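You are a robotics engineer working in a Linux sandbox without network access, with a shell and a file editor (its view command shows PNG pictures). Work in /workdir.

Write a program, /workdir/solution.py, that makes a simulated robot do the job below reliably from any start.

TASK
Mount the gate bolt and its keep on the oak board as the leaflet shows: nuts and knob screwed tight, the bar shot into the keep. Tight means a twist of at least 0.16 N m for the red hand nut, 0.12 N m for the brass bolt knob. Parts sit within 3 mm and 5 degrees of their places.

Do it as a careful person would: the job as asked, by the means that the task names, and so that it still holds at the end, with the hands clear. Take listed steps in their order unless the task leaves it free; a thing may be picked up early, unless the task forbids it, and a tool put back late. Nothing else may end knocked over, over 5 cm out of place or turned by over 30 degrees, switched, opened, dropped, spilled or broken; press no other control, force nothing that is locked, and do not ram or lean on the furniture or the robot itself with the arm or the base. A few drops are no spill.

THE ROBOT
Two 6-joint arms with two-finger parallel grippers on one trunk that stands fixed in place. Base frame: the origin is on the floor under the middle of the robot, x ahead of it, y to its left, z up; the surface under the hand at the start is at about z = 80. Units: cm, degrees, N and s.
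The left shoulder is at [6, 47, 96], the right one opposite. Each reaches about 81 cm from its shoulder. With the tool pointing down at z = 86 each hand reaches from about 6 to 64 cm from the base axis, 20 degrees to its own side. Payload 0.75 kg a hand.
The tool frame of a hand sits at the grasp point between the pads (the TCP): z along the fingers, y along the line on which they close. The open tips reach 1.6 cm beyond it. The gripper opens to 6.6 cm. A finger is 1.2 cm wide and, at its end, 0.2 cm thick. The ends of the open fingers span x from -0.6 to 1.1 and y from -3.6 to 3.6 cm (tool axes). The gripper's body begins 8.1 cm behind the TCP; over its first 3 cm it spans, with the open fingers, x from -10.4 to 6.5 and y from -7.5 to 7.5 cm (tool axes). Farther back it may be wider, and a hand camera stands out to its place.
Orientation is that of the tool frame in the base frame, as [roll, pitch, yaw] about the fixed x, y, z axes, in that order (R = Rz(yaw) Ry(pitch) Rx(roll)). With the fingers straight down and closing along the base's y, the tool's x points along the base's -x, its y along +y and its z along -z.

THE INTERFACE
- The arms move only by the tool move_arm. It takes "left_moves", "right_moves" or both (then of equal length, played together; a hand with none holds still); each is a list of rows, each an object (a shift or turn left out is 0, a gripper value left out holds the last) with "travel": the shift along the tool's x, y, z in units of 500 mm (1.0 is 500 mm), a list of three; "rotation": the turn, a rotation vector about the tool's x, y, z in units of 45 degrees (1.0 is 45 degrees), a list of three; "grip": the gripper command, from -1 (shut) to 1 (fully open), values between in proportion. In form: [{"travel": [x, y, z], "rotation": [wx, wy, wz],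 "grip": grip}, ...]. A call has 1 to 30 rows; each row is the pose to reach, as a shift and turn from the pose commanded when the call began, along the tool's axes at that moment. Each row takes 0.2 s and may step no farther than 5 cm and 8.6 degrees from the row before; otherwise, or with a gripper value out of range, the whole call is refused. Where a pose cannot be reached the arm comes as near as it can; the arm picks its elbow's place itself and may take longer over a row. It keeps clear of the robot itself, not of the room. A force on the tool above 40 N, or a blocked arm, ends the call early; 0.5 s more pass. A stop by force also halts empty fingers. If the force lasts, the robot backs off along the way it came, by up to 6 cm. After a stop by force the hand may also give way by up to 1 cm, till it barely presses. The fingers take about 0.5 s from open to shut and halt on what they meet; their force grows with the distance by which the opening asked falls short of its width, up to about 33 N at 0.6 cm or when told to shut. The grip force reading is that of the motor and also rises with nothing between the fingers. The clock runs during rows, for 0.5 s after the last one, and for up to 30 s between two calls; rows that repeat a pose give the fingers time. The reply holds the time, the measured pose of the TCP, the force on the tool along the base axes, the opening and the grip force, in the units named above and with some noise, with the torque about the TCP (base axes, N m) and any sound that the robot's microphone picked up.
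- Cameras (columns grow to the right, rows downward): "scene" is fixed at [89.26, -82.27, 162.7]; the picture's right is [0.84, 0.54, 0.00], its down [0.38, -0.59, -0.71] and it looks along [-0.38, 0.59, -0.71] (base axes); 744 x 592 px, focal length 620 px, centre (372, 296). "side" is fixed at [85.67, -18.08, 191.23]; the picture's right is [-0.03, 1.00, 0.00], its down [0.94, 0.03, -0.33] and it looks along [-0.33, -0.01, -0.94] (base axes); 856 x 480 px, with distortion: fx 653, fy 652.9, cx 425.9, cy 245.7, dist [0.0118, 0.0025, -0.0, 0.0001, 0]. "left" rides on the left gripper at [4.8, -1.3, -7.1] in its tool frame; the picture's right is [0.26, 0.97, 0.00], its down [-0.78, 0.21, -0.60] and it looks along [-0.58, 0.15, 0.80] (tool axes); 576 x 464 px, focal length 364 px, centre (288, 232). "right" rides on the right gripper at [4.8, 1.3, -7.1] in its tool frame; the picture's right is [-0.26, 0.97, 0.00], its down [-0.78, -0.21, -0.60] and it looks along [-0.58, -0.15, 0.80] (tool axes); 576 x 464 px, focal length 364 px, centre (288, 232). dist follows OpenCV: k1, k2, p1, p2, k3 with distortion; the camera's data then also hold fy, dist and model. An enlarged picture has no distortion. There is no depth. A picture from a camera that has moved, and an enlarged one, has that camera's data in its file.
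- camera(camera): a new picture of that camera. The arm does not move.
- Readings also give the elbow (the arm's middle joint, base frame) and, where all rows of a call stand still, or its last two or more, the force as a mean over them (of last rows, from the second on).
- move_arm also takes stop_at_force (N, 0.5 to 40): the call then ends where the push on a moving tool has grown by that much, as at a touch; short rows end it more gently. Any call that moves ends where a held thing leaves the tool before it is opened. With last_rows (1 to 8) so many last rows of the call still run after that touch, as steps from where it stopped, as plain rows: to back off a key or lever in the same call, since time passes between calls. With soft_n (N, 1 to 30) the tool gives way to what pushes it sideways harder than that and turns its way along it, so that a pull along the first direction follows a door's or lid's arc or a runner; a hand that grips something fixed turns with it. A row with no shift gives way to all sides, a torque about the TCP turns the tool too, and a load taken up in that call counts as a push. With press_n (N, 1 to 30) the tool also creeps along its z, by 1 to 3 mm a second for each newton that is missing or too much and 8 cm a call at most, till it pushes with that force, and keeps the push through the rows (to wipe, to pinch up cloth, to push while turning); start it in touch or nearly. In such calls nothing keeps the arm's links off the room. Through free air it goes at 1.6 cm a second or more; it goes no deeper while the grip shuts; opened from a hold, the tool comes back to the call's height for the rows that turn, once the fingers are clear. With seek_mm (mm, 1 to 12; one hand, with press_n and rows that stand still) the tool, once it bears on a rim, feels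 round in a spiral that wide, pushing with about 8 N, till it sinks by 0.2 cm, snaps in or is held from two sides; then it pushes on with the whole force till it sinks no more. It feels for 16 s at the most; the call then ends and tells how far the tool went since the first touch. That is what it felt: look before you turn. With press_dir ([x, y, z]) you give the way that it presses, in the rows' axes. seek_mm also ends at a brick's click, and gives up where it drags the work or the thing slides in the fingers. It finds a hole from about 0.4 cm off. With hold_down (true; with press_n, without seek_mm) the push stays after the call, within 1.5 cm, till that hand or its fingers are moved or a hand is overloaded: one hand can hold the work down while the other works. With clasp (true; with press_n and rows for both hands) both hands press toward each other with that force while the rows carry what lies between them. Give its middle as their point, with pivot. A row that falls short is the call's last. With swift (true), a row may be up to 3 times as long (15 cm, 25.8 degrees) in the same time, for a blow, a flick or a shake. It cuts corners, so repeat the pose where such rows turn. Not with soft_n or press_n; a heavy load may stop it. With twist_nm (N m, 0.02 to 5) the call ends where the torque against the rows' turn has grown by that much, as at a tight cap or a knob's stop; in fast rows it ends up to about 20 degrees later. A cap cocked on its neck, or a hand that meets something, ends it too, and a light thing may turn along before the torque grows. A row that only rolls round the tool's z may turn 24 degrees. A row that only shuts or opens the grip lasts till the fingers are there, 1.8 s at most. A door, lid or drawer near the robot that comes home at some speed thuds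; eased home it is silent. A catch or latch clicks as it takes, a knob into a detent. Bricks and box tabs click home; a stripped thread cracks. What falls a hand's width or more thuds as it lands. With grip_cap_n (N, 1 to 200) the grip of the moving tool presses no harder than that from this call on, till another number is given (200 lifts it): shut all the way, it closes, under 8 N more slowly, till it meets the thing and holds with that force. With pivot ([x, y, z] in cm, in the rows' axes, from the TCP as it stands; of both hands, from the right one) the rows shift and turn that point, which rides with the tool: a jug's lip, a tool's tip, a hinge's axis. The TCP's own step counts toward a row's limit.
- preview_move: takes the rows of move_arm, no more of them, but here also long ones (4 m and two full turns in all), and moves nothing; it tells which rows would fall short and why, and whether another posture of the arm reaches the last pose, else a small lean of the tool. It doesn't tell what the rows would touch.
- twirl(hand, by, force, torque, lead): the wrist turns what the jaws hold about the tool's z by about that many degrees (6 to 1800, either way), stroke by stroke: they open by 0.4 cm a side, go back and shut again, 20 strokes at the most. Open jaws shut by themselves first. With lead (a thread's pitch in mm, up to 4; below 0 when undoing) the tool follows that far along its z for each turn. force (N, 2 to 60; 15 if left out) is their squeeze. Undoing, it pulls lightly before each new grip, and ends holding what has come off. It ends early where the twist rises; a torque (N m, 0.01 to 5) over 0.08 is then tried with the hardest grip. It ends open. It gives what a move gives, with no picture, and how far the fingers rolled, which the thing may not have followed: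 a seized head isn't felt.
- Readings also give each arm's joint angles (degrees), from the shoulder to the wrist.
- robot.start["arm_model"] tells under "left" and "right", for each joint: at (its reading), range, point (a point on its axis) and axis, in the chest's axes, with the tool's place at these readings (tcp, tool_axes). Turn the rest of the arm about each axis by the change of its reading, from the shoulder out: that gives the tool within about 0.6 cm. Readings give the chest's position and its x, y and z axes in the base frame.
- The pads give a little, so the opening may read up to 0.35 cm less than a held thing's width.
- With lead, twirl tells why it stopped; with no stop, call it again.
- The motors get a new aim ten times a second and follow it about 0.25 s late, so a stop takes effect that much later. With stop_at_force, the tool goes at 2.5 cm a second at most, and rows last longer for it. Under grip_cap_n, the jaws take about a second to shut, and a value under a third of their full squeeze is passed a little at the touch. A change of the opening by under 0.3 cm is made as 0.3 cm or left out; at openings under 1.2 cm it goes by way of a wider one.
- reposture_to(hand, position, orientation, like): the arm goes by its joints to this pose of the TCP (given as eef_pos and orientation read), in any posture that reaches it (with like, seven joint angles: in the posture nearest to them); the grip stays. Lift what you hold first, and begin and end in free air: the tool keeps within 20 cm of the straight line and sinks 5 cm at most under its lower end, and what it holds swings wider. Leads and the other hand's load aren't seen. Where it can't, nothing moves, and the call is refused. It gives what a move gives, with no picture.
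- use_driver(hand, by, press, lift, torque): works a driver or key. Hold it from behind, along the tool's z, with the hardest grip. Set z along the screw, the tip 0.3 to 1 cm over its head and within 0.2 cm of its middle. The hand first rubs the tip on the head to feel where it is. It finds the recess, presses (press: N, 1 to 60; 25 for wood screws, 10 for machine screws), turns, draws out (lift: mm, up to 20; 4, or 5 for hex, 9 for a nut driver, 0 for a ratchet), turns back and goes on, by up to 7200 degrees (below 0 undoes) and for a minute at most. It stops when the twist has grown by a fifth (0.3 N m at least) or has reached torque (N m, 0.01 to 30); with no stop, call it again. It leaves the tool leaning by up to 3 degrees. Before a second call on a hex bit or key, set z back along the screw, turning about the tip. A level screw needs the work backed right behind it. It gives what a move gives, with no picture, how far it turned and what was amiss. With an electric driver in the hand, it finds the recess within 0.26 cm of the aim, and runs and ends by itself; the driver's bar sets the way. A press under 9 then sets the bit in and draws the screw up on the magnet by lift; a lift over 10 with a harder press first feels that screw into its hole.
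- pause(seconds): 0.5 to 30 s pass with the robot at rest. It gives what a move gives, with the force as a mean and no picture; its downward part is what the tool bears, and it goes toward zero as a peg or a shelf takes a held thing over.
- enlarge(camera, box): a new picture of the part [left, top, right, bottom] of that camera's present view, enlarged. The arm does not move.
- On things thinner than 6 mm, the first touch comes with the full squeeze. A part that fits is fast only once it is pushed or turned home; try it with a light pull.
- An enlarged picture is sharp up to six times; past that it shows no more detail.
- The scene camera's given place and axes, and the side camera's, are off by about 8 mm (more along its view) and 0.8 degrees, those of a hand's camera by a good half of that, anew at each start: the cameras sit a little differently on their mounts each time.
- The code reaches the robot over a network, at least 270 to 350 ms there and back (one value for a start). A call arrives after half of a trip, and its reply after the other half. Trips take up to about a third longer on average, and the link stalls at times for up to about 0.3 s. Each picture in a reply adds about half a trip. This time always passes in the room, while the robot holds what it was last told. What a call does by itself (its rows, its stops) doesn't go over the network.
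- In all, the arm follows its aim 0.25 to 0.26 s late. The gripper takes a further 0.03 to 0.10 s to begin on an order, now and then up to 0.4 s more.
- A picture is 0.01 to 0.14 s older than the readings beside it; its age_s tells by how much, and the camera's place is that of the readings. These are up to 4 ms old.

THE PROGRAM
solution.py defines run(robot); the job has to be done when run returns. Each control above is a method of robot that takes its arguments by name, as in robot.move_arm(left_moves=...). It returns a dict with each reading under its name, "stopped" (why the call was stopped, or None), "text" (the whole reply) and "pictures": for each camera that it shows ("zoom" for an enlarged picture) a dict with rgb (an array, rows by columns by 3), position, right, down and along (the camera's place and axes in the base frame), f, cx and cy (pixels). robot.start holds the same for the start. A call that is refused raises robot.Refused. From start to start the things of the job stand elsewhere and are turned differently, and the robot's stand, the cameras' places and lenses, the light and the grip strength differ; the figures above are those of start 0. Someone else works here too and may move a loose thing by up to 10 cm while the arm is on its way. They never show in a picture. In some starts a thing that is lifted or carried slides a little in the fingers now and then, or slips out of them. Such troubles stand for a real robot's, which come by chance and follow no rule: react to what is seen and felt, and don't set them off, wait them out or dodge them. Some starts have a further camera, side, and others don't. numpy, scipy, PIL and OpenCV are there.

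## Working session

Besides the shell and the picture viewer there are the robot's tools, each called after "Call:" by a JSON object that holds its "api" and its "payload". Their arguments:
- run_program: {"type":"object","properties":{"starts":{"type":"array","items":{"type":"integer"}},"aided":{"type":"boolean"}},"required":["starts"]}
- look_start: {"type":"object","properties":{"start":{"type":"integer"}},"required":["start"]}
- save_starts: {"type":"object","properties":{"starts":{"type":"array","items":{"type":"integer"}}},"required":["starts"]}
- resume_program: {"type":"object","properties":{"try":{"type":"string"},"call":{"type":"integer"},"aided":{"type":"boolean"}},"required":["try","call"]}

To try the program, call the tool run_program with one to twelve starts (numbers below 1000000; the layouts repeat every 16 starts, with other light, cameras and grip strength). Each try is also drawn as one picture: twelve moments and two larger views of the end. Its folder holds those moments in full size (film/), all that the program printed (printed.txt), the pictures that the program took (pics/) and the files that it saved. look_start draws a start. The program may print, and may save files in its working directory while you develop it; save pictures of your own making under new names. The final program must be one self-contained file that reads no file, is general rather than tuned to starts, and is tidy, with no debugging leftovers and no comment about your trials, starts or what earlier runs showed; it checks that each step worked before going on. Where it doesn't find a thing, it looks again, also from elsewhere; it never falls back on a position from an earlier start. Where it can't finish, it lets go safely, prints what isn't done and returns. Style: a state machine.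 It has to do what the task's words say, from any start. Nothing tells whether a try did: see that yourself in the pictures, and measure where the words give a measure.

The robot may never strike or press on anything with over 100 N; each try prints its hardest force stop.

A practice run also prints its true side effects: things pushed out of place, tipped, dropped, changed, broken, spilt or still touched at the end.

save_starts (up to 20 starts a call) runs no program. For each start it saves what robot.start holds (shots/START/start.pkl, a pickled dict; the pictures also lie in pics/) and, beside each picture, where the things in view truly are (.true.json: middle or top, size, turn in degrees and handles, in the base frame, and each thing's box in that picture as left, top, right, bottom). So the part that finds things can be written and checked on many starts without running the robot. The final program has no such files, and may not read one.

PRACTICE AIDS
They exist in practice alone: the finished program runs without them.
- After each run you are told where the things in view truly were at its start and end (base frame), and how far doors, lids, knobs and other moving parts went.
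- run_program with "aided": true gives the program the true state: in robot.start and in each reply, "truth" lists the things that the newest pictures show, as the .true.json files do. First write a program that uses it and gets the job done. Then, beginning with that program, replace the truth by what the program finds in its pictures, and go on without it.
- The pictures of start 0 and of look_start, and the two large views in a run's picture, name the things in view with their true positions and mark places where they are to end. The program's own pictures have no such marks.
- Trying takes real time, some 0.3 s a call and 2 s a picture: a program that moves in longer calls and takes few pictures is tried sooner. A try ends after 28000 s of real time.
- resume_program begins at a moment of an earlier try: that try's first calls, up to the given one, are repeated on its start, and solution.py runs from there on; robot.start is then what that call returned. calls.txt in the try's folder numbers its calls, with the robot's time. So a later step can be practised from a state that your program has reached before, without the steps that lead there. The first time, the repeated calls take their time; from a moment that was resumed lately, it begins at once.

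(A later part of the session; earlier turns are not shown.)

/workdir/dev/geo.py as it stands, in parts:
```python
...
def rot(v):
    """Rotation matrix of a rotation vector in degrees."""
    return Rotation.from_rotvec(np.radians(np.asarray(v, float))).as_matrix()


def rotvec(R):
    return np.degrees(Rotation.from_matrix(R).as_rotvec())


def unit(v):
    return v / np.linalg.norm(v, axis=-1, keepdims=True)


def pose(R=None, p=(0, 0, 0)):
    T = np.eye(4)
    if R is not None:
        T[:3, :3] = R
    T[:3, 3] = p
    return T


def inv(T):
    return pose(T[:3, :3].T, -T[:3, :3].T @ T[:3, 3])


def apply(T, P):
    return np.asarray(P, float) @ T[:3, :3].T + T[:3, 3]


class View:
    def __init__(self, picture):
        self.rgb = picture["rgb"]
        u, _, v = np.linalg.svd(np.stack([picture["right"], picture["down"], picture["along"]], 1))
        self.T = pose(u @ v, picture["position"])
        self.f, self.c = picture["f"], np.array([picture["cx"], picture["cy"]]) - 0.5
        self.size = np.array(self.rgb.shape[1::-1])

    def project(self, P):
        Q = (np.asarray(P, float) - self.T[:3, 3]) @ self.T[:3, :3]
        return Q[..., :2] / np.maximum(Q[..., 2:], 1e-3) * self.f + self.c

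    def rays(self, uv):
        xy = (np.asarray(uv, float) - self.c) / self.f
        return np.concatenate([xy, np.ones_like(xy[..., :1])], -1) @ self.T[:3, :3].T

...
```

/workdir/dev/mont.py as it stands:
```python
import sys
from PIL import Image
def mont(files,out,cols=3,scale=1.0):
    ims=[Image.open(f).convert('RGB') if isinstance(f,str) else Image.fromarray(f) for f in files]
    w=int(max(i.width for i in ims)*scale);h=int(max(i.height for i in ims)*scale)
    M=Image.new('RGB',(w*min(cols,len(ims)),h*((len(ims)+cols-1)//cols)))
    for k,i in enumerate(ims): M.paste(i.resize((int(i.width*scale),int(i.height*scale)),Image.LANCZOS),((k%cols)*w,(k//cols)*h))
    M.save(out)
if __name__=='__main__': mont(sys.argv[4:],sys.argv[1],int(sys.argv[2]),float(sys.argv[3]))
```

View /tmp/m.png

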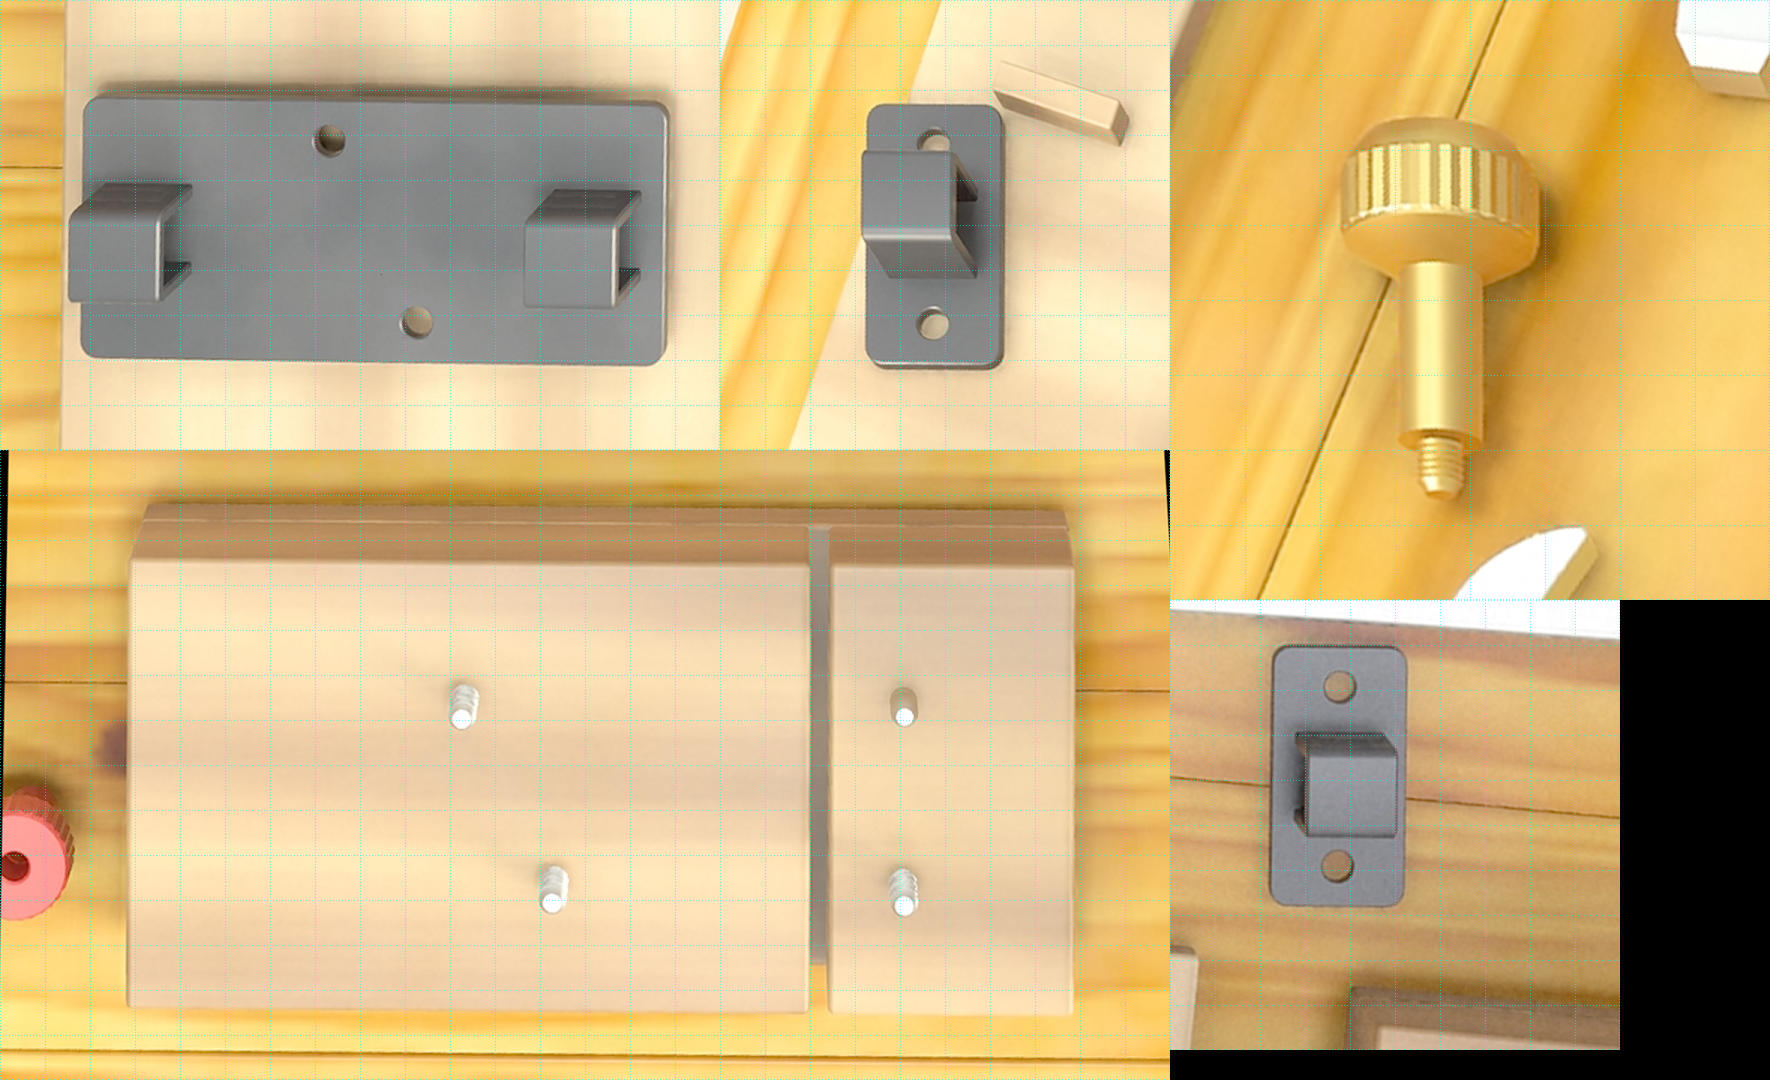

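```bash
cd /workdir; cat > dev/shape.py <<'E'
from geo import *

# A material is told from its surroundings by one mix of R, G and B that is higher inside it.
ANY, BLACK, RED, STEEL, SHADE = range(5)
MIX = np.array([[0, 0, 0], [-1, 0, 0.6], [1, -2, 1], [-0.35, 0, 1], [-0.6, -0.3, 0]], float)


class Shape:
    """The edges of a rigid thing, with enough of its volume to tell which of them a camera sees."""

    def __init__(self, step):
        self.step, self.rows, self.limbs, self.boxes, self.rounds = step, [], [], [], []

    def edge(self, a, b, n1, n2, kind=ANY, smooth=False, weight=1.0, face=False):
        a, b = np.array(a, float), np.array(b, float)
        length = np.linalg.norm(b - a)
        count = max(1, round(length / self.step))
        weight *= min(1.0, length / self.step)
        for t in (np.arange(count) + 0.5) / count:
            self.rows.append([*(a + t * (b - a)), *((b - a) / length), *n1, *n2, kind, smooth, weight, face])

    def prism(self, outline, lo, hi, kind, axes=(0, 1, 2), weights=(1.0, 1.0), face=False):
        """An anticlockwise outline in the first two axes, drawn out along the third."""
        A = np.eye(3)[list(axes)]
        pts = np.array(outline, float) @ A[:2]
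        sides = unit(np.roll(pts, -1, 0) - pts)
        normals = np.cross(sides, A[2])
        for i, a in enumerate(pts):
            b = pts[(i + 1) % len(pts)]
            if weights[0]:
                self.edge(a + lo * A[2], b + lo * A[2], -A[2], normals[i], kind, weight=weights[0])
            self.edge(a + hi * A[2], b + hi * A[2], A[2], normals[i], kind, weight=weights[1], face=face)
            if weights[0]:
                smooth = normals[i] @ normals[i - 1] > 0.5
                self.edge(a + lo * A[2], a + hi * A[2], normals[i - 1], normals[i], kind, smooth, weights[0])

    def ring(self, centre, r, n1, n2, kind, weight=1.0, count=None, face=False, smooth=False):
        """A circle about z; the normals of the faces that meet in it are given as (outward, up)."""
        count = count or max(12, round(2 * np.pi * r / self.step))
        for t in np.arange(count) * 2 * np.pi / count:
            out, up = np.array([np.cos(t), np.sin(t), 0]), np.array([0, 0, 1.0])
            self.rows.append([*(centre + r * out), -out[1], out[0], 0, *(n1[0] * out + n1[1] * up),
                              *(n2[0] * out + n2[1] * up), kind, smooth, weight, face])

    def lathe(self, xy, profile, kind, weight=1.0, foot=1.0):
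        """A turned body; the profile lists (radius, height) from the bottom up."""
        pts = np.array(profile, float)
        sides = unit(np.diff(pts, axis=0))
        normals = np.vstack([[0, -1], sides[:, ::-1] * [1, -1], [0, 1]])
        for i, (r, z) in enumerate(pts):
            if i or foot:
                self.ring(np.array([*xy, z]), r, normals[i], normals[i + 1], kind, weight * (1 if i else foot),
                          smooth=normals[i] @ normals[i + 1] > 0.9)
        for a, b, n in zip(pts, pts[1:], normals[1:]):
            if b[1] > a[1]:
                self.limbs.append((np.array([*xy, 0.0]), a, b, n, kind, weight))
        self.rounds.append((np.array(xy, float), pts))

    def solid(self, lo, hi):
        self.boxes.append((np.array(lo, float), np.array(hi, float)))

    def inside(self, P, margin=0.03):
        hit = np.zeros(P.shape[:-1], bool)
        for lo, hi in self.boxes:
            hit |= ((P > lo + margin) & (P < hi - margin)).all(-1)
        for xy, pts in self.rounds:
            r = np.interp(P[..., 2], pts[:, 1], pts[:, 0], left=0, right=0)
            hit |= np.hypot(P[..., 0] - xy[0], P[..., 1] - xy[1]) < r - margin
        return hit

    def seen(self, eye):
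        """Points of the edges seen from eye: place, tangent, outward direction, material and weight."""
        rows = [np.asarray(self.rows)]
        self.rows = rows[0]
        for origin, a, b, n, kind, weight in self.limbs:
            d = eye - origin
            reach = (a[0] * n[0] - (d[2] - a[1]) * n[1]) / (n[0] * max(np.hypot(*d[:2]), 1e-6))
            if abs(reach) < 1:
                count = max(1, round(np.linalg.norm(b - a) / min(self.step, 0.2)))
                for t in np.arctan2(d[1], d[0]) + np.arccos(reach) * np.array([1, -1]):
                    B = np.array([[np.cos(t), np.sin(t), 0], [0, 0, 1]])
                    normal, look = n @ B, 0.01 * unit(d - a @ B)
                    rows.append([[*(origin + (a + s * (b - a)) @ B), *(unit(b - a) @ B), *(normal + look),
                                  *(normal - look), kind, 1, weight, 0] for s in (np.arange(count) + 0.5) / count])
        rows = np.vstack(rows)
        to_eye = unit(eye - rows[:, :3])
        f1, f2 = (rows[:, 6:9] * to_eye).sum(1) > 0, (rows[:, 9:12] * to_eye).sum(1) > 0
        keep = (f1 ^ f2) | (f1 & f2 & (rows[:, 13] == 0))
        rows, to_eye, crease, f1 = rows[keep], to_eye[keep], (f1 & f2)[keep], f1[keep]
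        line = to_eye[:, None] * np.r_[0.1:1:0.1, 1:4.5:0.2][:, None]
        keep = ~self.inside(rows[:, None, :3] + line).any(1)
        face = (rows[:, 15] > 0) & f1
        inner = ~face & (crease | self.inside(rows[:, None, :3] - line).any(1))
        out = np.where(face[:, None], rows[:, 9:12] - rows[:, 6:9] * (rows[:, 6:9] * rows[:, 9:12]).sum(1)[:, None],
                       rows[:, 6:9] + rows[:, 9:12])
        kind = np.where(inner, ANY, rows[:, 12]).astype(int)
        weight = rows[:, 14] * np.where(inner, 0.4, 1.0)
        return rows[keep, :3], rows[keep, 3:6], out[keep], kind[keep], weight[keep]


def rounded(a, b, r):
    turn = np.radians([0, 30, 60, 90])
    return [((a - r) * sx + r * np.cos(t + k * np.pi / 2), (b - r) * sy + r * np.sin(t + k * np.pi / 2))
            for k, (sx, sy) in enumerate([(1, 1), (-1, 1), (-1, -1), (1, -1)]) for t in turn]


SHEET, GUIDE_TOP, GUIDE_OUT, GUIDE_IN, HOLE_Y, HOLE_R = 0.3, 2.0, 0.97, 0.73, 2.0, 0.36


def fitting(half, guides, holes):
    """The bolt plate or the keep: a sheet with holes, under square guides that run along x."""
    s = Shape(0.25)
    s.prism(rounded(half, 2.9, 0.4), 0, SHEET, BLACK, weights=(0.7, 1.0))
    s.solid([-half + 0.05, -2.85, 0], [half - 0.05, 2.85, SHEET])
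    o, i, top, roof = GUIDE_OUT, GUIDE_IN, GUIDE_TOP, GUIDE_TOP - GUIDE_OUT + GUIDE_IN
    arch = [(i, SHEET), (o, SHEET), (o, top - 0.2), (o - 0.06, top - 0.06), (o - 0.2, top), (0.2 - o, top),
            (0.06 - o, top - 0.06), (-o, top - 0.2), (-o, SHEET), (-i, SHEET), (-i, roof), (i, roof)]
    for x in guides:
        s.prism(arch, x - 1, x + 1, BLACK, axes=(1, 2, 0))
        s.solid([x - 1, 0.05 - o, roof], [x + 1, o - 0.05, top])
        s.solid([x - 1, i, 0], [x + 1, o, top - 0.1])
        s.solid([x - 1, -o, 0], [x + 1, -i, top - 0.1])
    for x, y in holes:
        s.ring(np.array([x, y, SHEET]), HOLE_R, (0, 1), (-1, 0), ANY, 1.2)
    return s


OAK_TOP, STUD_TOP, PLATE_X, KEEP_X = 3.5, 1.3, -2.15, 6.7


def stud(s, xy, top=STUD_TOP, weight=2.0):
    s.lathe(xy, [(0.3, 0), (0.3, top - 0.12), (0.2, top)], STEEL, weight, foot=0.3)


def oak_board(stagger):
    s = Shape(0.4)
    for a, b in ((-10.5, 4.55), (5.05, 10.5)):
        s.solid([a, -5, -OAK_TOP], [b, 5, 0])
        for y in (-5, 5):
            s.edge((a, y, 0), (b, y, 0), (0, 0, 1), (0, y / 5, 0))
    for x, side, kind in ((-10.5, -1, ANY), (10.5, 1, ANY), (4.55, 1, ANY), (5.05, -1, ANY)):
        s.edge((x, -5, 0), (x, 5, 0), (0, 0, 1), (side, 0, 0), kind)
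    for xy in ((PLATE_X - stagger, 2), (PLATE_X + stagger, -2), (KEEP_X, -2)):
        stud(s, xy)
    stud(s, (KEEP_X, 2), 1.0)
    return s


def hand_nut():
    s = Shape(0.15)
    s.lathe((0, 0), [(0.6, 0), (0.6, 1.8), (1.17, 1.8), (1.17, 2.8)], RED, foot=0.7)
    s.ring(np.array([0, 0, 2.8]), 0.32, (0, 1), (-1, 0), ANY)
    return s


def knob():
    s = Shape(0.15)
    s.lathe((0, 0), [(0.2, 0), (0.3, 0.12), (0.3, 0.7), (0.55, 0.7), (0.55, 3.0), (1.25, 3.4), (1.25, 4.3),
                     (1.05, 4.58), (0.6, 4.75), (0.05, 4.8)], ANY)
    return s


def steel_bar():
    s = Shape(0.3)
    h = 0.65
    for k in range(4):
        R = rot([90 * k, 0, 0])
        up, side = R @ [0, 0, 1.0], R @ [0, 1.0, 0]
        s.edge(R @ [-8.2, h, h], R @ [8.2, h, h], up, side, ANY)
        for e in (-1, 1):
            slope = unit(up * 0.3 + [0.15 * e, 0, 0])
            s.edge(R @ [8.5 * e, -0.5, 0.5], R @ [8.5 * e, 0.5, 0.5], slope, (e, 0, 0), ANY, weight=3)
    s.solid([-8.4, -h, -h], [8.4, h, h])
    return s


def candidates(view, uv, normal, kind, span):
    """Looks across each edge point for steps in colour: the best three, as offsets and strengths."""
    step = max(0.5, span / 12)
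    s = np.arange(-span - 2 * step, span + 2.01 * step, step)
    along = normal[:, ::-1] * [1, -1]
    image = view.smooth(max(0.7, 0.7 * step))
    grid = (uv[:, None] + s[:, None] * normal[:, None]).astype("f4")
    side = (along[:, None] * max(1.2, step)).astype("f4")
    strip = sum(cv2.remap(image, grid + k * side, None, cv2.INTER_LINEAR, borderMode=cv2.BORDER_REPLICATE)
                for k in (-1, 0, 1)) / 3
    change = strip[:, 2:] - strip[:, :-2]
    level = np.sqrt(strip[:, 1:-1].mean(2) + 25)
    plain = np.linalg.norm(change, axis=2) * 0.5
    strength = np.where(kind[:, None] == ANY, plain, -np.einsum("nsc,nc->ns", change, MIX[kind])) / level
    a, b, c = strength[:, :-2], strength[:, 1:-1], strength[:, 2:]
    peak = np.where((b > a) & (b >= c) & (b > 0), b, 0)
    offset = s[2:-2] + step * 0.5 * (a - c) / np.minimum(a - 2 * b + c, -1e-6)
    best = np.argsort(-peak, axis=1)[:, :3]
    peak, offset = np.take_along_axis(peak, best, 1), np.take_along_axis(offset, best, 1)
    return np.where(peak > 0, offset, 0), peak ** 2 / (peak ** 2 + 0.25) * (peak / (peak[:, :1] + 1e-6)) ** 0.5


def edge_points(shape, T, view, covered=None):
    P, D, out, kind, weight = shape.seen(apply(inv(T), view.T[:3, 3]))
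    W = apply(T, P)
    uv = view.project(W)
    tangent = view.project(W + 0.01 * D @ T[:3, :3].T) - uv
    normal = unit(tangent[:, ::-1] * [1, -1] + 1e-9)
    normal *= np.where((normal * (view.project(W + 0.01 * out @ T[:3, :3].T) - uv)).sum(1) < 0, -1, 1)[:, None]
    depth = (W - view.T[:3, 3]) @ view.T[:3, 2]
    weight = weight * np.clip(np.linalg.norm(tangent, axis=1) * depth / view.f / 0.007, 0, 1)
    ok = (depth > 2) & (uv > 2).all(1) & (uv < view.size - 3).all(1)
    if covered is not None:
        ij = np.clip(np.round(uv).astype(int), 0, view.size - 1)
        ok &= ~covered[ij[:, 1], ij[:, 0]]
    return P[ok], uv[ok], normal[ok], kind[ok], weight[ok], depth[ok]


def nudged(T, x):
    return T @ pose(rot(x[3:]), x[:3])


def fit(shape, T, views, sigma, spans=(0.6, 0.3, 0.12), covers=None, prior=None):
    """Moves the pose T until the shape's edges lie on the pictures' edges.

    sigma (cm and degrees, along the shape's axes) is how far it may stray from the prior pose.
    Returns the pose, the share of edges that were found, and the pose's uncertainty.
    """
    prior = T if prior is None else prior
    covers = covers or [None] * len(views)
    stiff = np.diag(1 / np.asarray(sigma, float) ** 2)
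    share, spread = 0.0, np.asarray(sigma, float)
    for span in spans:
        parts = []
        for view, covered in zip(views, covers):
            P, uv, normal, kind, weight, depth = edge_points(shape, T, view, covered)
            if len(P) < 6:
                continue
            scale = view.f / np.median(depth)
            pixels = max(2.5, span * scale)
            offset, strength = candidates(view, uv, normal, kind, pixels)
            J = np.stack([((view.project(apply(nudged(T, 1e-3 * e), P)) - uv) * normal).sum(1) * 1e3
                          for e in np.eye(6)], 1)
            noise = np.full(len(P), np.hypot(0.4, 0.012 * scale))
            parts.append((J, offset, strength, weight, np.full(len(P), pixels), noise))
        if not parts:
            return T, 0.0, spread
        J, offset, strength, weight, pixels, noise = (np.concatenate(a) for a in zip(*parts))
        away = inv(T) @ prior
        x0, x = np.r_[away[:3, 3], rotvec(away[:3, :3])], np.zeros(6)
        for width in (0.7, 0.5, 0.4, 0.3, 0.22, 0.16, 0.16):
            tolerance = np.maximum(width * pixels, 1.3 * noise)
            miss = offset - (J @ x)[:, None]
            like = strength * np.exp(-0.5 * (miss / tolerance[:, None]) ** 2)
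            total = like.sum(1) + 1e-9
            w = weight * total / (total + 0.15) / np.maximum(tolerance, noise) ** 2
            H = J.T @ (J * w[:, None]) + stiff
            x = x + np.linalg.solve(H, J.T @ (w * (like * miss).sum(1) / total) + stiff @ (x0 - x))
        T = nudged(T, x)
        near = strength * np.exp(-0.5 * ((offset - (J @ x)[:, None]) / (2.5 * noise[:, None])) ** 2)
        share, spread = near.max(1) @ weight / weight.sum(), np.sqrt(np.diag(np.linalg.inv(H)))
    return T, share, spread
E
python3 - <<'E'
s=open('/workdir/dev/geo.py').read()
s=s.replace("""        self.size = np.array(self.rgb.shape[1::-1])
""","""        self.size = np.array(self.rgb.shape[1::-1])
        self.blurred = {}

    def smooth(self, sigma):
        key = round(2 * np.log2(sigma / 0.7))
        if key not in self.blurred:
            self.blurred[key] = cv2.GaussianBlur(self.rgb.astype("f4"), (0, 0), 0.7 * 2 ** (key / 2))
        return self.blurred[key]
""")
open('/workdir/dev/geo.py','w').write(s)
E
cat > dev/viz.py <<'E'
import numpy as np,cv2
def overlay(view,items,edge_points,crop=True,size=560,gamma=.7,covered=None):
    pts=[edge_points(s,T,view,covered) for s,T in items]
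    uv=np.vstack([p[1] for p in pts]);kind=np.concatenate([p[3] for p in pts])
    if crop and len(uv):
        c=(uv.min(0)+uv.max(0))/2;h=(uv.max(0)-uv.min(0)).max()/2*1.12+6
    else: c=view.size/2;h=view.size.max()/2
    k=size/2/h
    M=np.array([[k,0,size/2-k*c[0]],[0,k,size/2-k*c[1]]])
    im=cv2.warpAffine((255*(view.rgb/255.)**gamma).astype('u1'),M,(size,size),flags=cv2.INTER_CUBIC)
    if covered is not None:
        m=cv2.warpAffine(covered.astype('u1'),M,(size,size));im[cv2.morphologyEx(m,cv2.MORPH_GRADIENT,np.ones((2,2)))>0]=(255,0,255)
    for p,kd in zip(uv,kind):
        q=M@[*p,1];cv2.circle(im,(int(q[0]*16),int(q[1]*16)),20,(0,255,0) if kd else (0,80,255),-1,cv2.LINE_AA,4)
    return im
def label(im,t):
    cv2.putText(im,t,(3,16),0,.5,(0,0,0),3);cv2.putText(im,t,(3,16),0,.5,(255,255,255),1);return im
E
cat > /tmp/r.py <<'E'
import pickle,sys,time
sys.path.insert(0,'dev')
from shape import *
from viz import *
from mont import mont
np.set_printoptions(precision=2,suppress=True,linewidth=200)
L=pickle.load(open('runs/005_start0/log.pkl','rb'))+pickle.load(open('runs/005_start4/log.pkl','rb'))
def multi(s,T,v,sig):
    best=None
    for dx in(-2,-1,0,1,2):
        for dy in(-2,-1,0,1,2):
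            T0=T.copy();T0[:3,3]+=dx*v.T[:3,0]+dy*v.T[:3,1]
            r=fit(s,T0,[v],sig,(.8,.4,.2,.1))
            if best is None or r[1]>best[1]:best=r
    return best
PL=fitting(6.5,(-5,5),[(-1,2),(1,-2)]);PA=fitting(6.5,(-5,5),[(0,2),(0,-2)]);KE=fitting(1.5,(0,),[(0,2),(0,-2)])
ims=[]
for i,s,T,sig in[(0,PL,pose(rot([0,0,-90]),(40.2,26.5,81.7)),[1,1,1,1,1,2]),(12,PA,pose(rot([0,0,-111]),(54.4,12.5,80.5)),[1,1,1,5,5,2]),(14,KE,pose(rot([0,0,-85]),(54.6,-18.8,80)),[1,1,1,1,1,2]),
   (10,oak_board(1),pose(rot([0,0,-90]),(40,-15,83.5)),[1,1,1,1,1,1]),(18,hand_nut(),pose(None,(31.2,-7.7,80)),[1,1,1,1,1,1]),(18,knob(),pose(rot([0,0,23])@rot([-90,0,0]),(32.3,-13.4,81.2))@pose(None,(0,0,-2.4)),[1,1,1,3,3,1])]:
    v=View(L[i]['pic']);t=time.time();T1,sh,sp=multi(s,T,v,sig);print(i,sh,T1[:3,3]-T[:3,3],rotvec(T1[:3,:3]@T[:3,:3].T),sp,time.time()-t)
    ims.append(overlay(v,[(s,T1)],edge_points,size=640))
mont(ims,'/tmp/m.png',3)
E
python3 /tmp/r.py
```

```text
0 0.7032568262091444 [-3.49  1.7  -0.85] [0.16 0.45 0.54] [0.16 0.07 0.12 0.11 0.08 0.06] 0.7610831260681152
12 0.6756892830165984 [-1.13 -1.87 -0.49] [-0.95  6.54 -0.36] [0.04 0.02 0.06 0.13 0.09 0.04] 0.7614264488220215
14 0.8162795996334322 [-1.13 -2.26 -0.41] [-0.62  0.72 -0.35] [0.1  0.09 0.12 0.16 0.19 0.19] 0.35843420028686523
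10 0.6019417612758258 [-2.14  0.38  0.32] [-0.5   1.32  1.38] [0.06 0.04 0.07 0.08 0.06 0.04] 0.6072311401367188
18 0.7289725584504027 [-0.89 -1.91  0.18] [-0.28 -0.1   0.  ] [0.15 0.11 0.14 0.23 0.25 1.  ] 0.24177789688110352
18 0.6478028113641292 [-0.15 -1.23  1.01] [ 1.75  0.74 -3.83] [0.13 0.1  0.05 0.18 0.22 1.  ] 0.35815858840942383
```

View /tmp/m.png

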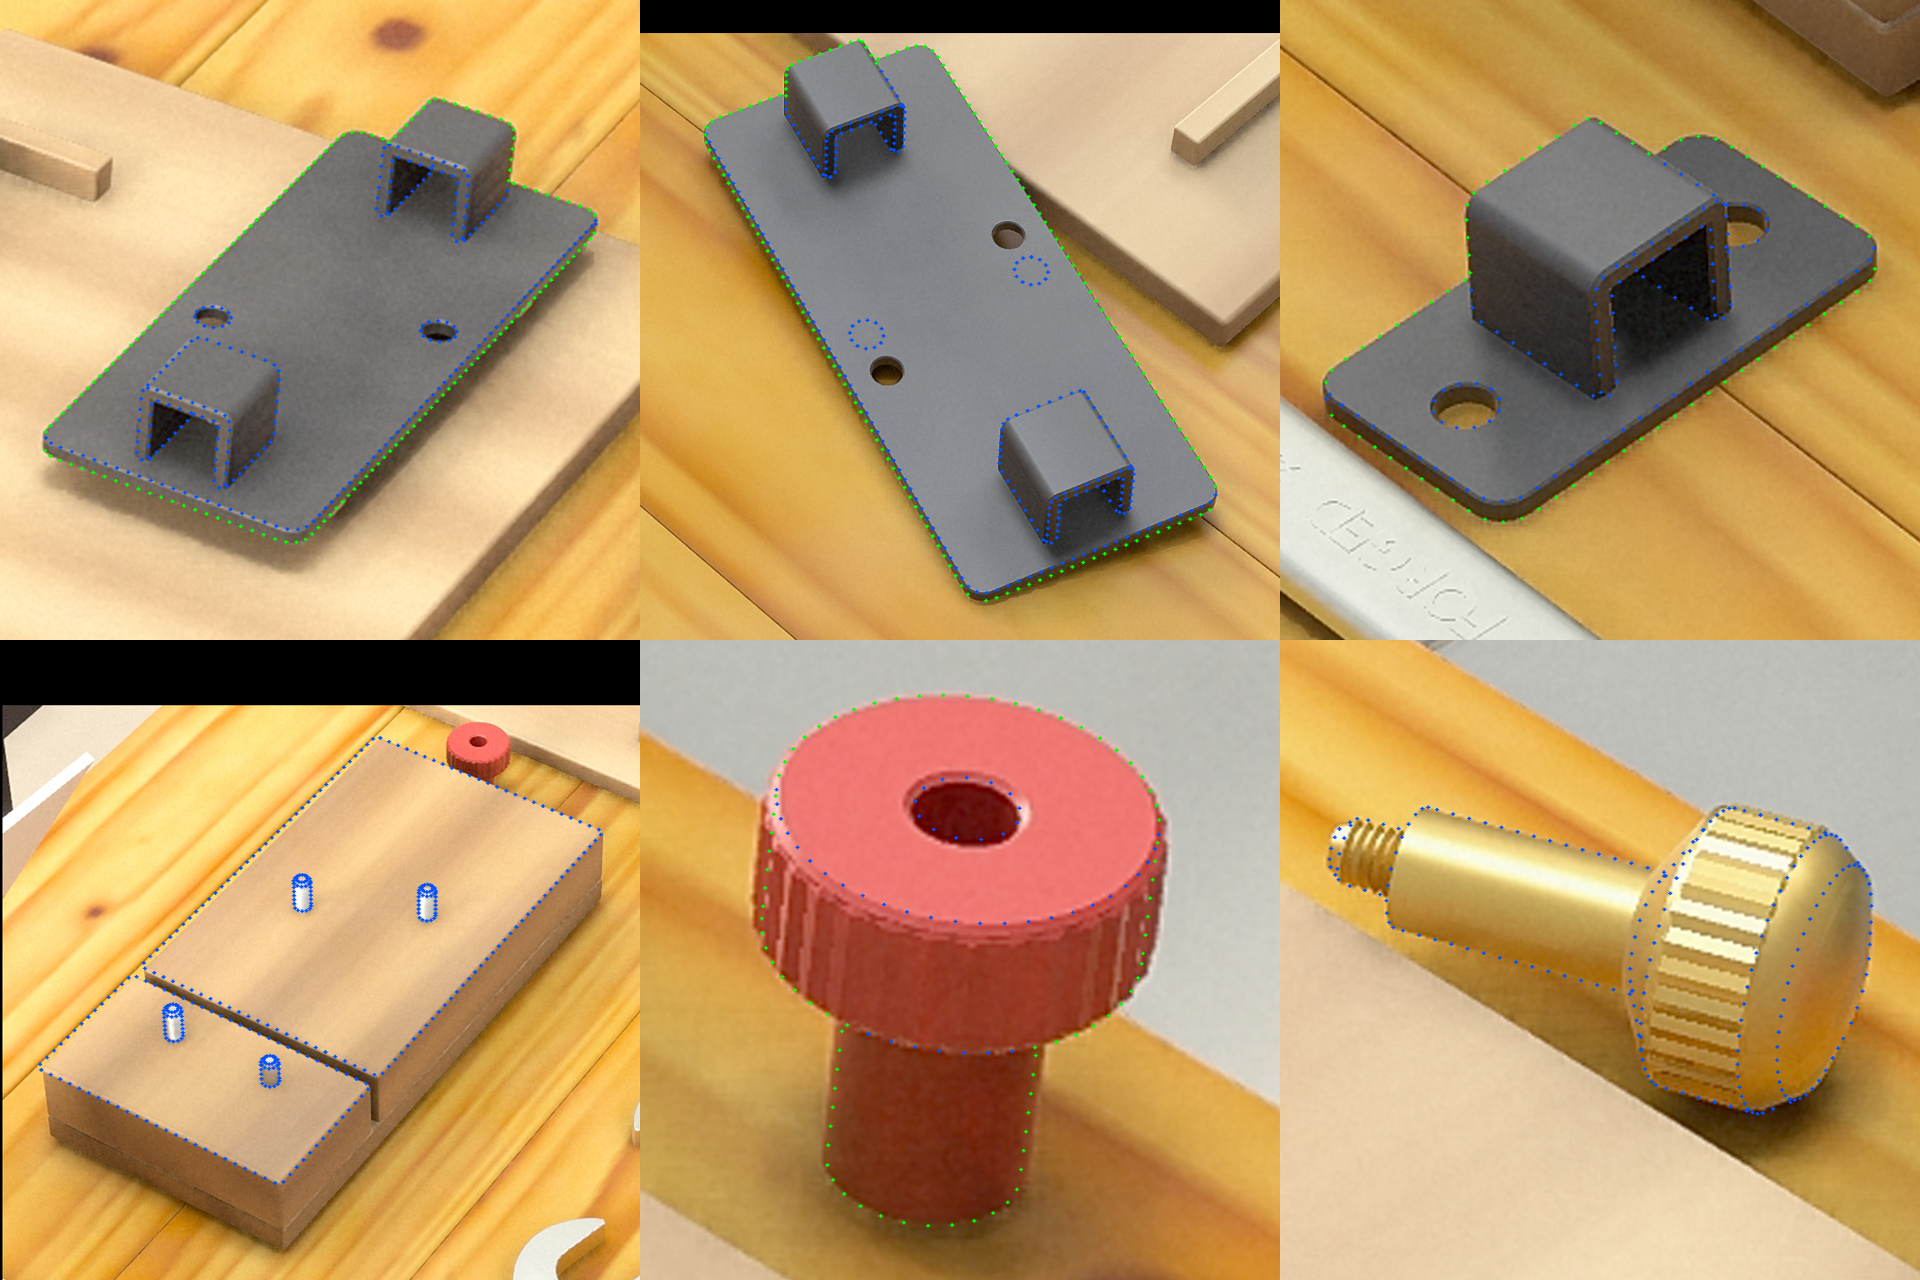

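```bash
cd /workdir; cat > /tmp/r.py <<'E'
import pickle,sys,time
sys.path.insert(0,'dev')
from shape import *
from viz import *
from mont import mont
np.set_printoptions(precision=3,suppress=True,linewidth=200)
L=[l for l in pickle.load(open('runs/004_start0/log.pkl','rb')) if l['tag']=='grip']
ims=[]
for l in L[::2]:
    v=View(l['pic']);r=l['read'];T=pose(Rotation.from_euler('xyz',r['right_orientation'],degrees=True).as_matrix(),r['right_eef_pos'])
    C=inv(T)@v.T;print(C[:3].T.ravel())
    im=(255*(v.rgb/255.)**.5).astype('u1');im=cv2.resize(im,None,fx=1.5,fy=1.5,interpolation=cv2.INTER_CUBIC)
    w=r['right_grip_width']/2
    for s in(-1,1):
        for P in[(0.6,s*w,1.6),(-0.6,s*w,1.6),(0,s*w,0)]:
            q=(v.project(apply(T,P))+.5)*1.5;cv2.circle(im,(int(q[0]),int(q[1])),3,(0,255,0),-1)
    ims.append(im)
d=pickle.load(open('shots/3/start.pkl','rb'));v=View(d['pictures']['left']);T=pose(Rotation.from_euler('xyz',d['left_orientation'],degrees=True).as_matrix(),d['left_eef_pos']);print((inv(T)@v.T)[:3].T.ravel())
im=(255*(v.rgb/255.)**.5).astype('u1');im=cv2.resize(im,None,fx=1.5,fy=1.5,interpolation=cv2.INTER_CUBIC);w=3.3
for s in(-1,1):
    for P in[(0.6,s*w,1.6),(-0.6,s*w,1.6),(0,s*w,0)]:
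        q=(v.project(apply(T,P))+.5)*1.5;cv2.circle(im,(int(q[0]),int(q[1])),3,(0,255,0),-1)
ims.append(im)
mont(ims,'/tmp/m.png',2)
for s in range(0,16,3):
    d=pickle.load(open(f'shots/{s}/start.pkl','rb'))
    for h in('left','right'):
        v=View(d['pictures'][h]);T=pose(Rotation.from_euler('xyz',d[h+'_orientation'],degrees=True).as_matrix(),d[h+'_eef_pos']);print(s,h,(inv(T)@v.T)[:3].T.ravel(),v.f)
E
python3 /tmp/r.py
```

```text
[-0.255  0.967 -0.001 -0.776 -0.205 -0.597 -0.577 -0.152  0.802  4.775  1.328 -7.02 ]
[-0.256  0.967 -0.001 -0.775 -0.206 -0.597 -0.578 -0.152  0.802  4.774  1.308 -6.987]
[-0.256  0.967  0.    -0.776 -0.206 -0.596 -0.576 -0.153  0.803  4.753  1.356 -7.016]
[ 0.257  0.966  0.001 -0.775  0.207 -0.597 -0.577  0.152  0.802  4.8   -1.264 -7.092]
0 left [ 0.257  0.967  0.001 -0.775  0.206 -0.597 -0.577  0.153  0.802  4.827 -1.227 -7.074] 364.2
0 right [-0.256  0.967  0.001 -0.777 -0.205 -0.596 -0.576 -0.153  0.803  4.854  1.289 -6.995] 364.2
3 left [ 0.257  0.966  0.001 -0.775  0.207 -0.597 -0.577  0.152  0.802  4.8   -1.264 -7.092] 364.2
3 right [-0.254  0.967  0.001 -0.776 -0.203 -0.597 -0.578 -0.152  0.802  4.834  1.32  -6.995] 364.2
6 left [ 0.255  0.967  0.001 -0.777  0.205 -0.595 -0.576  0.151  0.804  4.82  -1.254 -7.082] 364.2
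6 right [-0.257  0.966  0.001 -0.776 -0.206 -0.596 -0.575 -0.154  0.803  4.812  1.325 -7.018] 364.2
9 left [ 0.255  0.967  0.001 -0.777  0.205 -0.595 -0.576  0.151  0.803  4.787 -1.263 -7.089] 364.2
9 right [-0.256  0.967  0.    -0.776 -0.205 -0.597 -0.577 -0.153  0.803  4.756  1.287 -7.   ] 364.2
12 left [ 0.257  0.966 -0.    -0.776  0.207 -0.595 -0.575  0.153  0.803  4.772 -1.245 -7.083] 364.2
12 right [-0.255  0.967 -0.    -0.777 -0.205 -0.596 -0.576 -0.152  0.803  4.751  1.308 -6.985] 364.2
15 left [ 0.256  0.967 -0.    -0.776  0.206 -0.596 -0.576  0.153  0.803  4.807 -1.246 -7.066] 364.2
15 right [-0.256  0.967  0.001 -0.777 -0.205 -0.595 -0.575 -0.154  0.804  4.774  1.327 -7.008] 364.2
```

View /tmp/m.png

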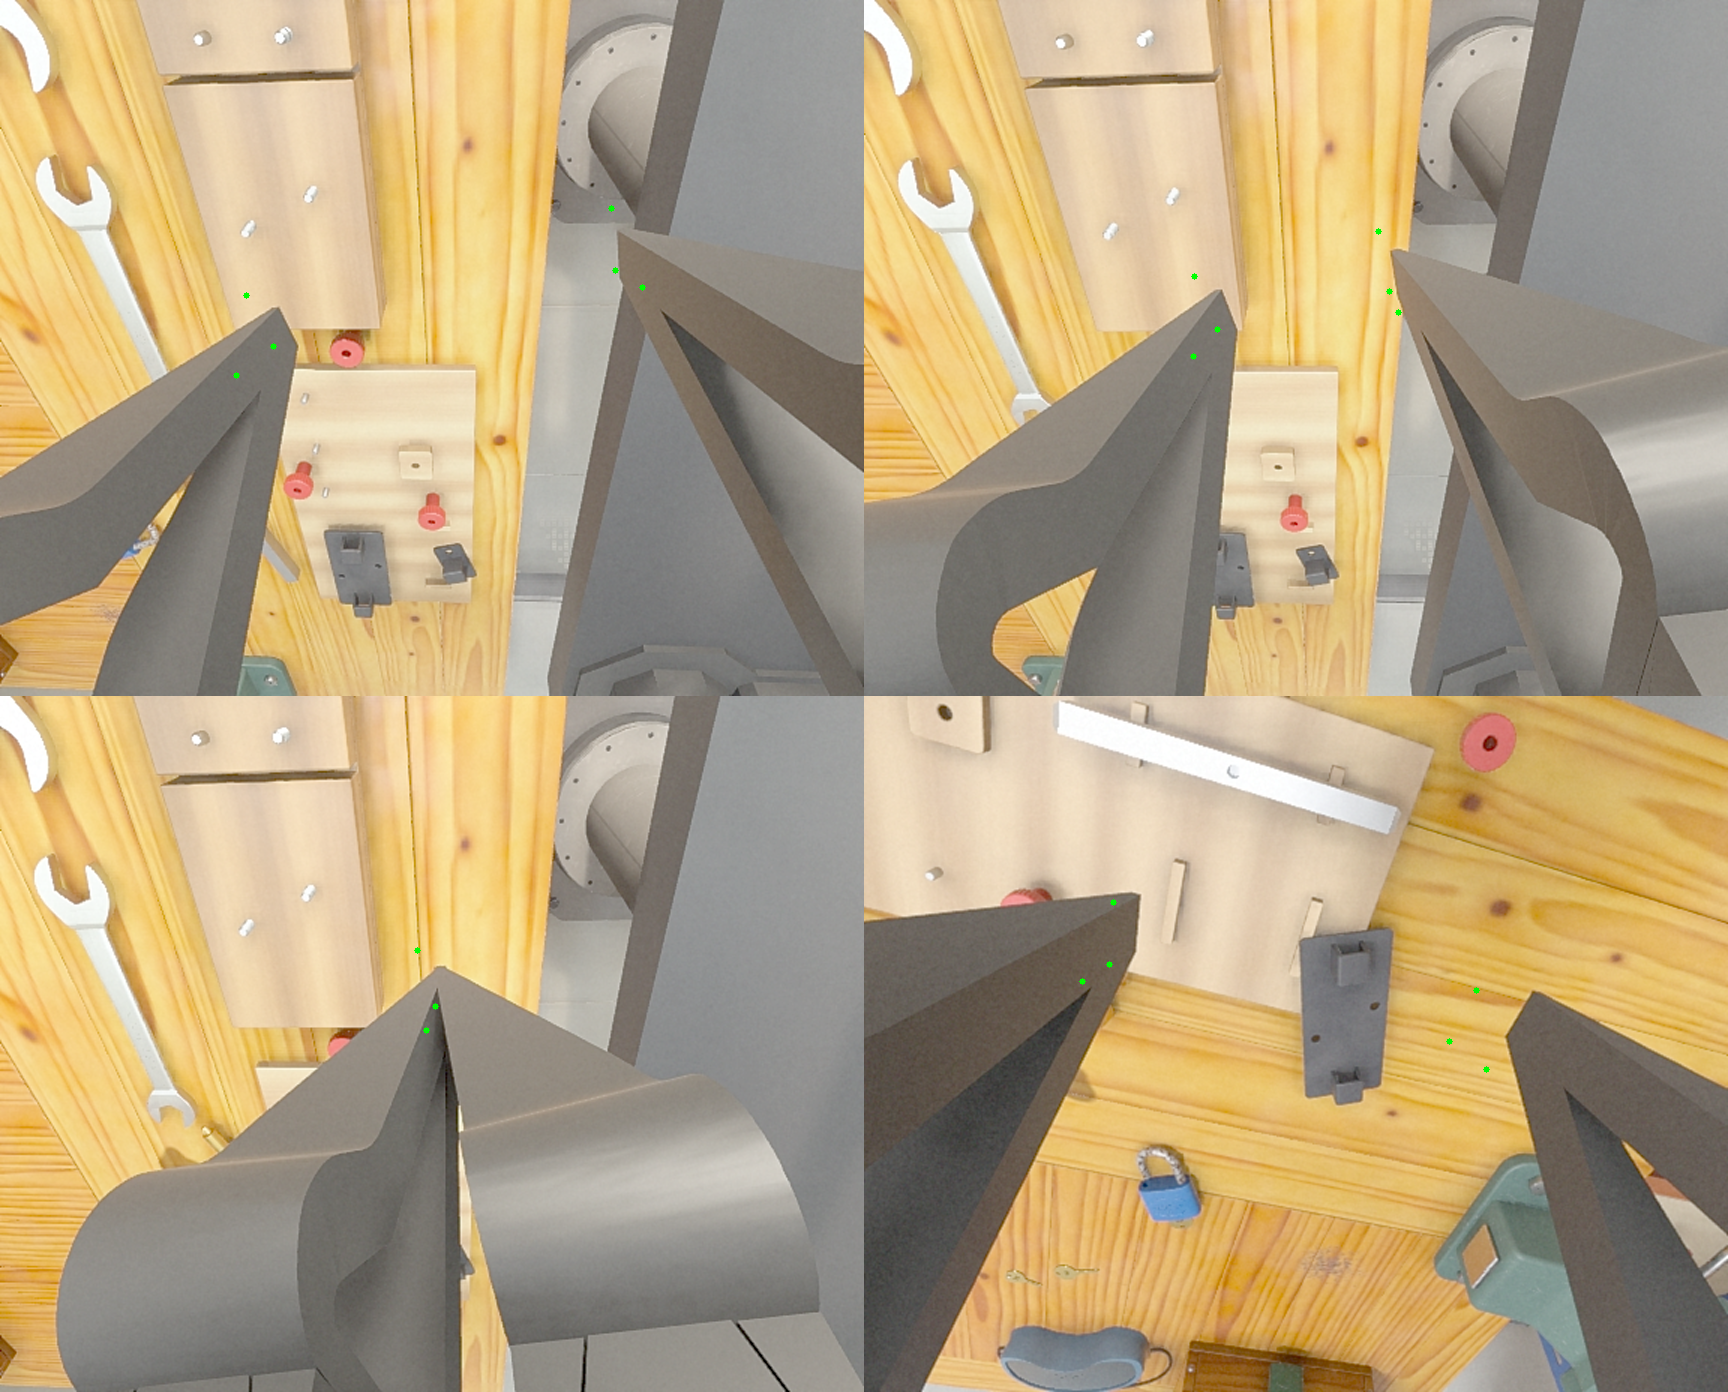

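```bash
cd /workdir; cat >> dev/shape.py <<'E'


FINGER = dict(front=0.6, back=-0.6, front_slope=0.3, back_slope=0.05, thick=0.1, thick_slope=0.4, hollow=0.0)


def finger_corners(side, width, length, f=FINGER):
    """The four corners of a finger's section at that distance from its tip."""
    x0, x1 = f["back"] - f["back_slope"] * length, f["front"] + f["front_slope"] * length
    y0, y1 = width / 2 + f["hollow"] * length, width / 2 + f["thick"] + f["thick_slope"] * length
    return np.array([[x, side * y, 1.6 - length] for x, y in ((x0, y0), (x1, y0), (x1, y1), (x0, y1))])


def fingers(width, f=FINGER):
    s = Shape(0.12)
    for side in (-1, 1):
        tip, root = finger_corners(side, width, 0, f), finger_corners(side, width, 4.0, f)
        normals = unit(np.cross(np.roll(tip, -1, 0) - tip, tip - root)) * side
        for i in range(4):
            s.edge(tip[i], root[i], normals[i - 1], normals[i], BLACK, weight=0.4)
            s.edge(tip[i], tip[(i + 1) % 4], (0, 0, 1), normals[i], BLACK, weight=2.0)
    return s
E
cat > dev/shapefit.py <<'E'
from shape import *
from scipy.spatial import cKDTree
def refine(build,par,free,data,sigma,span=0.1,iters=6,fixpose=False,psig=None):
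    """data: list of dict(view,T,prior,arg,cover). joint GN on shape parameters and poses"""
    par=dict(par);par0=dict(par)
    for it in range(iters):
        Hs=np.zeros((len(free),)*2);gs=np.zeros(len(free));back=[];sh=[]
        for d in data:
            v=d['view'];s=build(par,d.get('arg'))
            d['T'],share,_=fit(s,d['T'],[v],sigma,(span*1.5,span),[d.get('cover')],d.get('prior'));sh.append(share)
            T=d['T'];P,uv,n,kind,w,dep=edge_points(s,T,v,d.get('cover'))
            sc=v.f/np.median(dep);px=max(3,span*sc)
            off,st=candidates(v,uv,n,kind,px);like=st*np.exp(-.5*(off/(.4*px))**2);k=like.argmax(1)
            o=off[np.arange(len(k)),k];w=w*like.max(1)/(0.4**2+(0.012*sc)**2)
            Jp=np.stack([((v.project(apply(nudged(T,1e-3*e),P))-uv)*n).sum(1)*1e3 for e in np.eye(6)],1)
            Js=[]
            for f in free:
                q=dict(par);q[f]+=1e-3
                P2,uv2,n2,*_=edge_points(build(q,d.get('arg')),T,v)
                dist,j=cKDTree(np.c_[P2,n2*.2]).query(np.c_[P,n*.2])
                Js.append(np.where(dist<0.01,((uv2[j]-uv)*n).sum(1)*1e3,0))
            Js=np.array(Js).T
            A=Jp.T@(Jp*w[:,None])+np.diag(1/np.array(sigma,float)**2);B=Jp.T@(Js*w[:,None]);a=Jp.T@(w*o)
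            if d.get('prior') is not None:
                aw=inv(T)@d['prior'];a=a+np.r_[aw[:3,3],rotvec(aw[:3,:3])]/np.array(sigma,float)**2
            Ai=np.linalg.inv(A);Hs+=Js.T@(Js*w[:,None])-B.T@Ai@B;gs+=Js.T@(w*o)-B.T@Ai@a;back.append((Ai,B,a))
        dx=np.linalg.solve(Hs+np.eye(len(free))*100,gs)
        for f,x in zip(free,dx):par[f]+=x
        for d,(Ai,B,a) in zip(data,back):d['T']=nudged(d['T'],Ai@(a-B@dx))
        print(it,round(np.mean(sh),3),{f:round(float(par[f]),3) for f in free})
    return par
E
cat > /tmp/r.py <<'E'
import pickle,sys,time
sys.path.insert(0,'dev')
from shapefit import *
from viz import *
from mont import mont
np.set_printoptions(precision=2,suppress=True,linewidth=200)
data=[]
def add(p,r,h):
    v=View(p);T=pose(Rotation.from_euler('xyz',r[h+'_orientation'],degrees=True).as_matrix(),r[h+'_eef_pos']);w=r[h+'_grip_width']
    best=max((fit(fingers(w),nudged(T,np.array([a,b,0,0,0,0])),[v],[.4,.4,.4,.4,.4,.4],(.7,.4,.2),prior=T) for a in(-.5,0,.5) for b in(-.5,0,.5)),key=lambda r:r[1])
    data.append(dict(view=v,T=best[0],prior=T,arg=w))
for s in range(16):
    d=pickle.load(open(f'shots/{s}/start.pkl','rb'))
    for h in('left','right'):add(d['pictures'][h],d,h)
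for l in pickle.load(open('runs/004_start0/log.pkl','rb')):
    if l['tag']=='grip':add(l['pic'],l['read'],'right')
b=lambda p,w:fingers(w,p)
par=refine(b,FINGER,['front','front_slope','back_slope','thick','thick_slope','hollow'],data,[.4,.4,.4,.4,.4,.4],.3,5)
par=refine(b,par,['front','front_slope','back_slope','thick','thick_slope','hollow'],data,[.4,.4,.4,.4,.4,.4],.1,6)
X=np.array([np.r_[(inv(d['prior'])@d['T'])[:3,3],rotvec((inv(d['prior'])@d['T'])[:3,:3])] for d in data]);print(X[:32].mean(0),X[:32].std(0));print(X[[0,1,2,3,32,33,34,35,36]])
mont([overlay(d['view'],[(b(par,d['arg']),d['T'])],edge_points,size=560,gamma=.5) for d in [data[i] for i in(0,3,6,32,34,36)]],'/tmp/m.png',3)
E
python3 /tmp/r.py
```

```text
0 0.551 {'front': 0.454, 'front_slope': 0.229, 'back_slope': 0.217, 'thick': 0.059, 'thick_slope': 0.362, 'hollow': 0.035}
1 0.823 {'front': 0.427, 'front_slope': 0.218, 'back_slope': 0.266, 'thick': 0.044, 'thick_slope': 0.4, 'hollow': 0.055}
2 0.839 {'front': 0.431, 'front_slope': 0.21, 'back_slope': 0.288, 'thick': 0.024, 'thick_slope': 0.425, 'hollow': 0.065}
3 0.842 {'front': 0.443, 'front_slope': 0.204, 'back_slope': 0.297, 'thick': -0.015, 'thick_slope': 0.445, 'hollow': 0.07}
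4 0.422 {'front': 0.466, 'front_slope': 0.222, 'back_slope': 0.288, 'thick': 0.005, 'thick_slope': 0.471, 'hollow': 0.063}
0 0.632 {'front': 0.437, 'front_slope': 0.215, 'back_slope': 0.289, 'thick': 0.058, 'thick_slope': 0.428, 'hollow': 0.068}
1 0.726 {'front': 0.405, 'front_slope': 0.211, 'back_slope': 0.309, 'thick': 0.121, 'thick_slope': 0.423, 'hollow': 0.077}
2 0.755 {'front': 0.396, 'front_slope': 0.209, 'back_slope': 0.32, 'thick': 0.144, 'thick_slope': 0.425, 'hollow': 0.082}
3 0.766 {'front': 0.394, 'front_slope': 0.208, 'back_slope': 0.322, 'thick': 0.148, 'thick_slope': 0.426, 'hollow': 0.083}
4 0.774 {'front': 0.393, 'front_slope': 0.209, 'back_slope': 0.318, 'thick': 0.147, 'thick_slope': 0.422, 'hollow': 0.081}
5 0.791 {'front': 0.393, 'front_slope': 0.209, 'back_slope': 0.318, 'thick': 0.145, 'thick_slope': 0.423, 'hollow': 0.081}
[ 0.42  0.04  0.09  0.03  0.07 -0.02] [0.49 0.26 0.53 0.37 0.36 0.54]
[[ 0.68  0.07  0.29  0.37 -0.34 -1.37]
 [-0.42  0.16  0.68 -0.27 -0.43  0.57]
 [ 0.45  0.14  0.18 -0.1   0.32  0.21]
 [ 0.96 -0.2   0.55  0.11  0.55  0.17]
 [-0.48  0.2   0.57  0.11 -0.51  0.46]
 [-0.69 -0.23  1.6  -0.17  0.22  0.12]
 [-0.5   0.17  0.62 -0.02 -0.65  0.51]
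 [-0.84  0.25 -0.52  0.73  0.02 -0.43]
 [ 0.38  0.34 -1.18  1.26 -0.53 -1.  ]]
```

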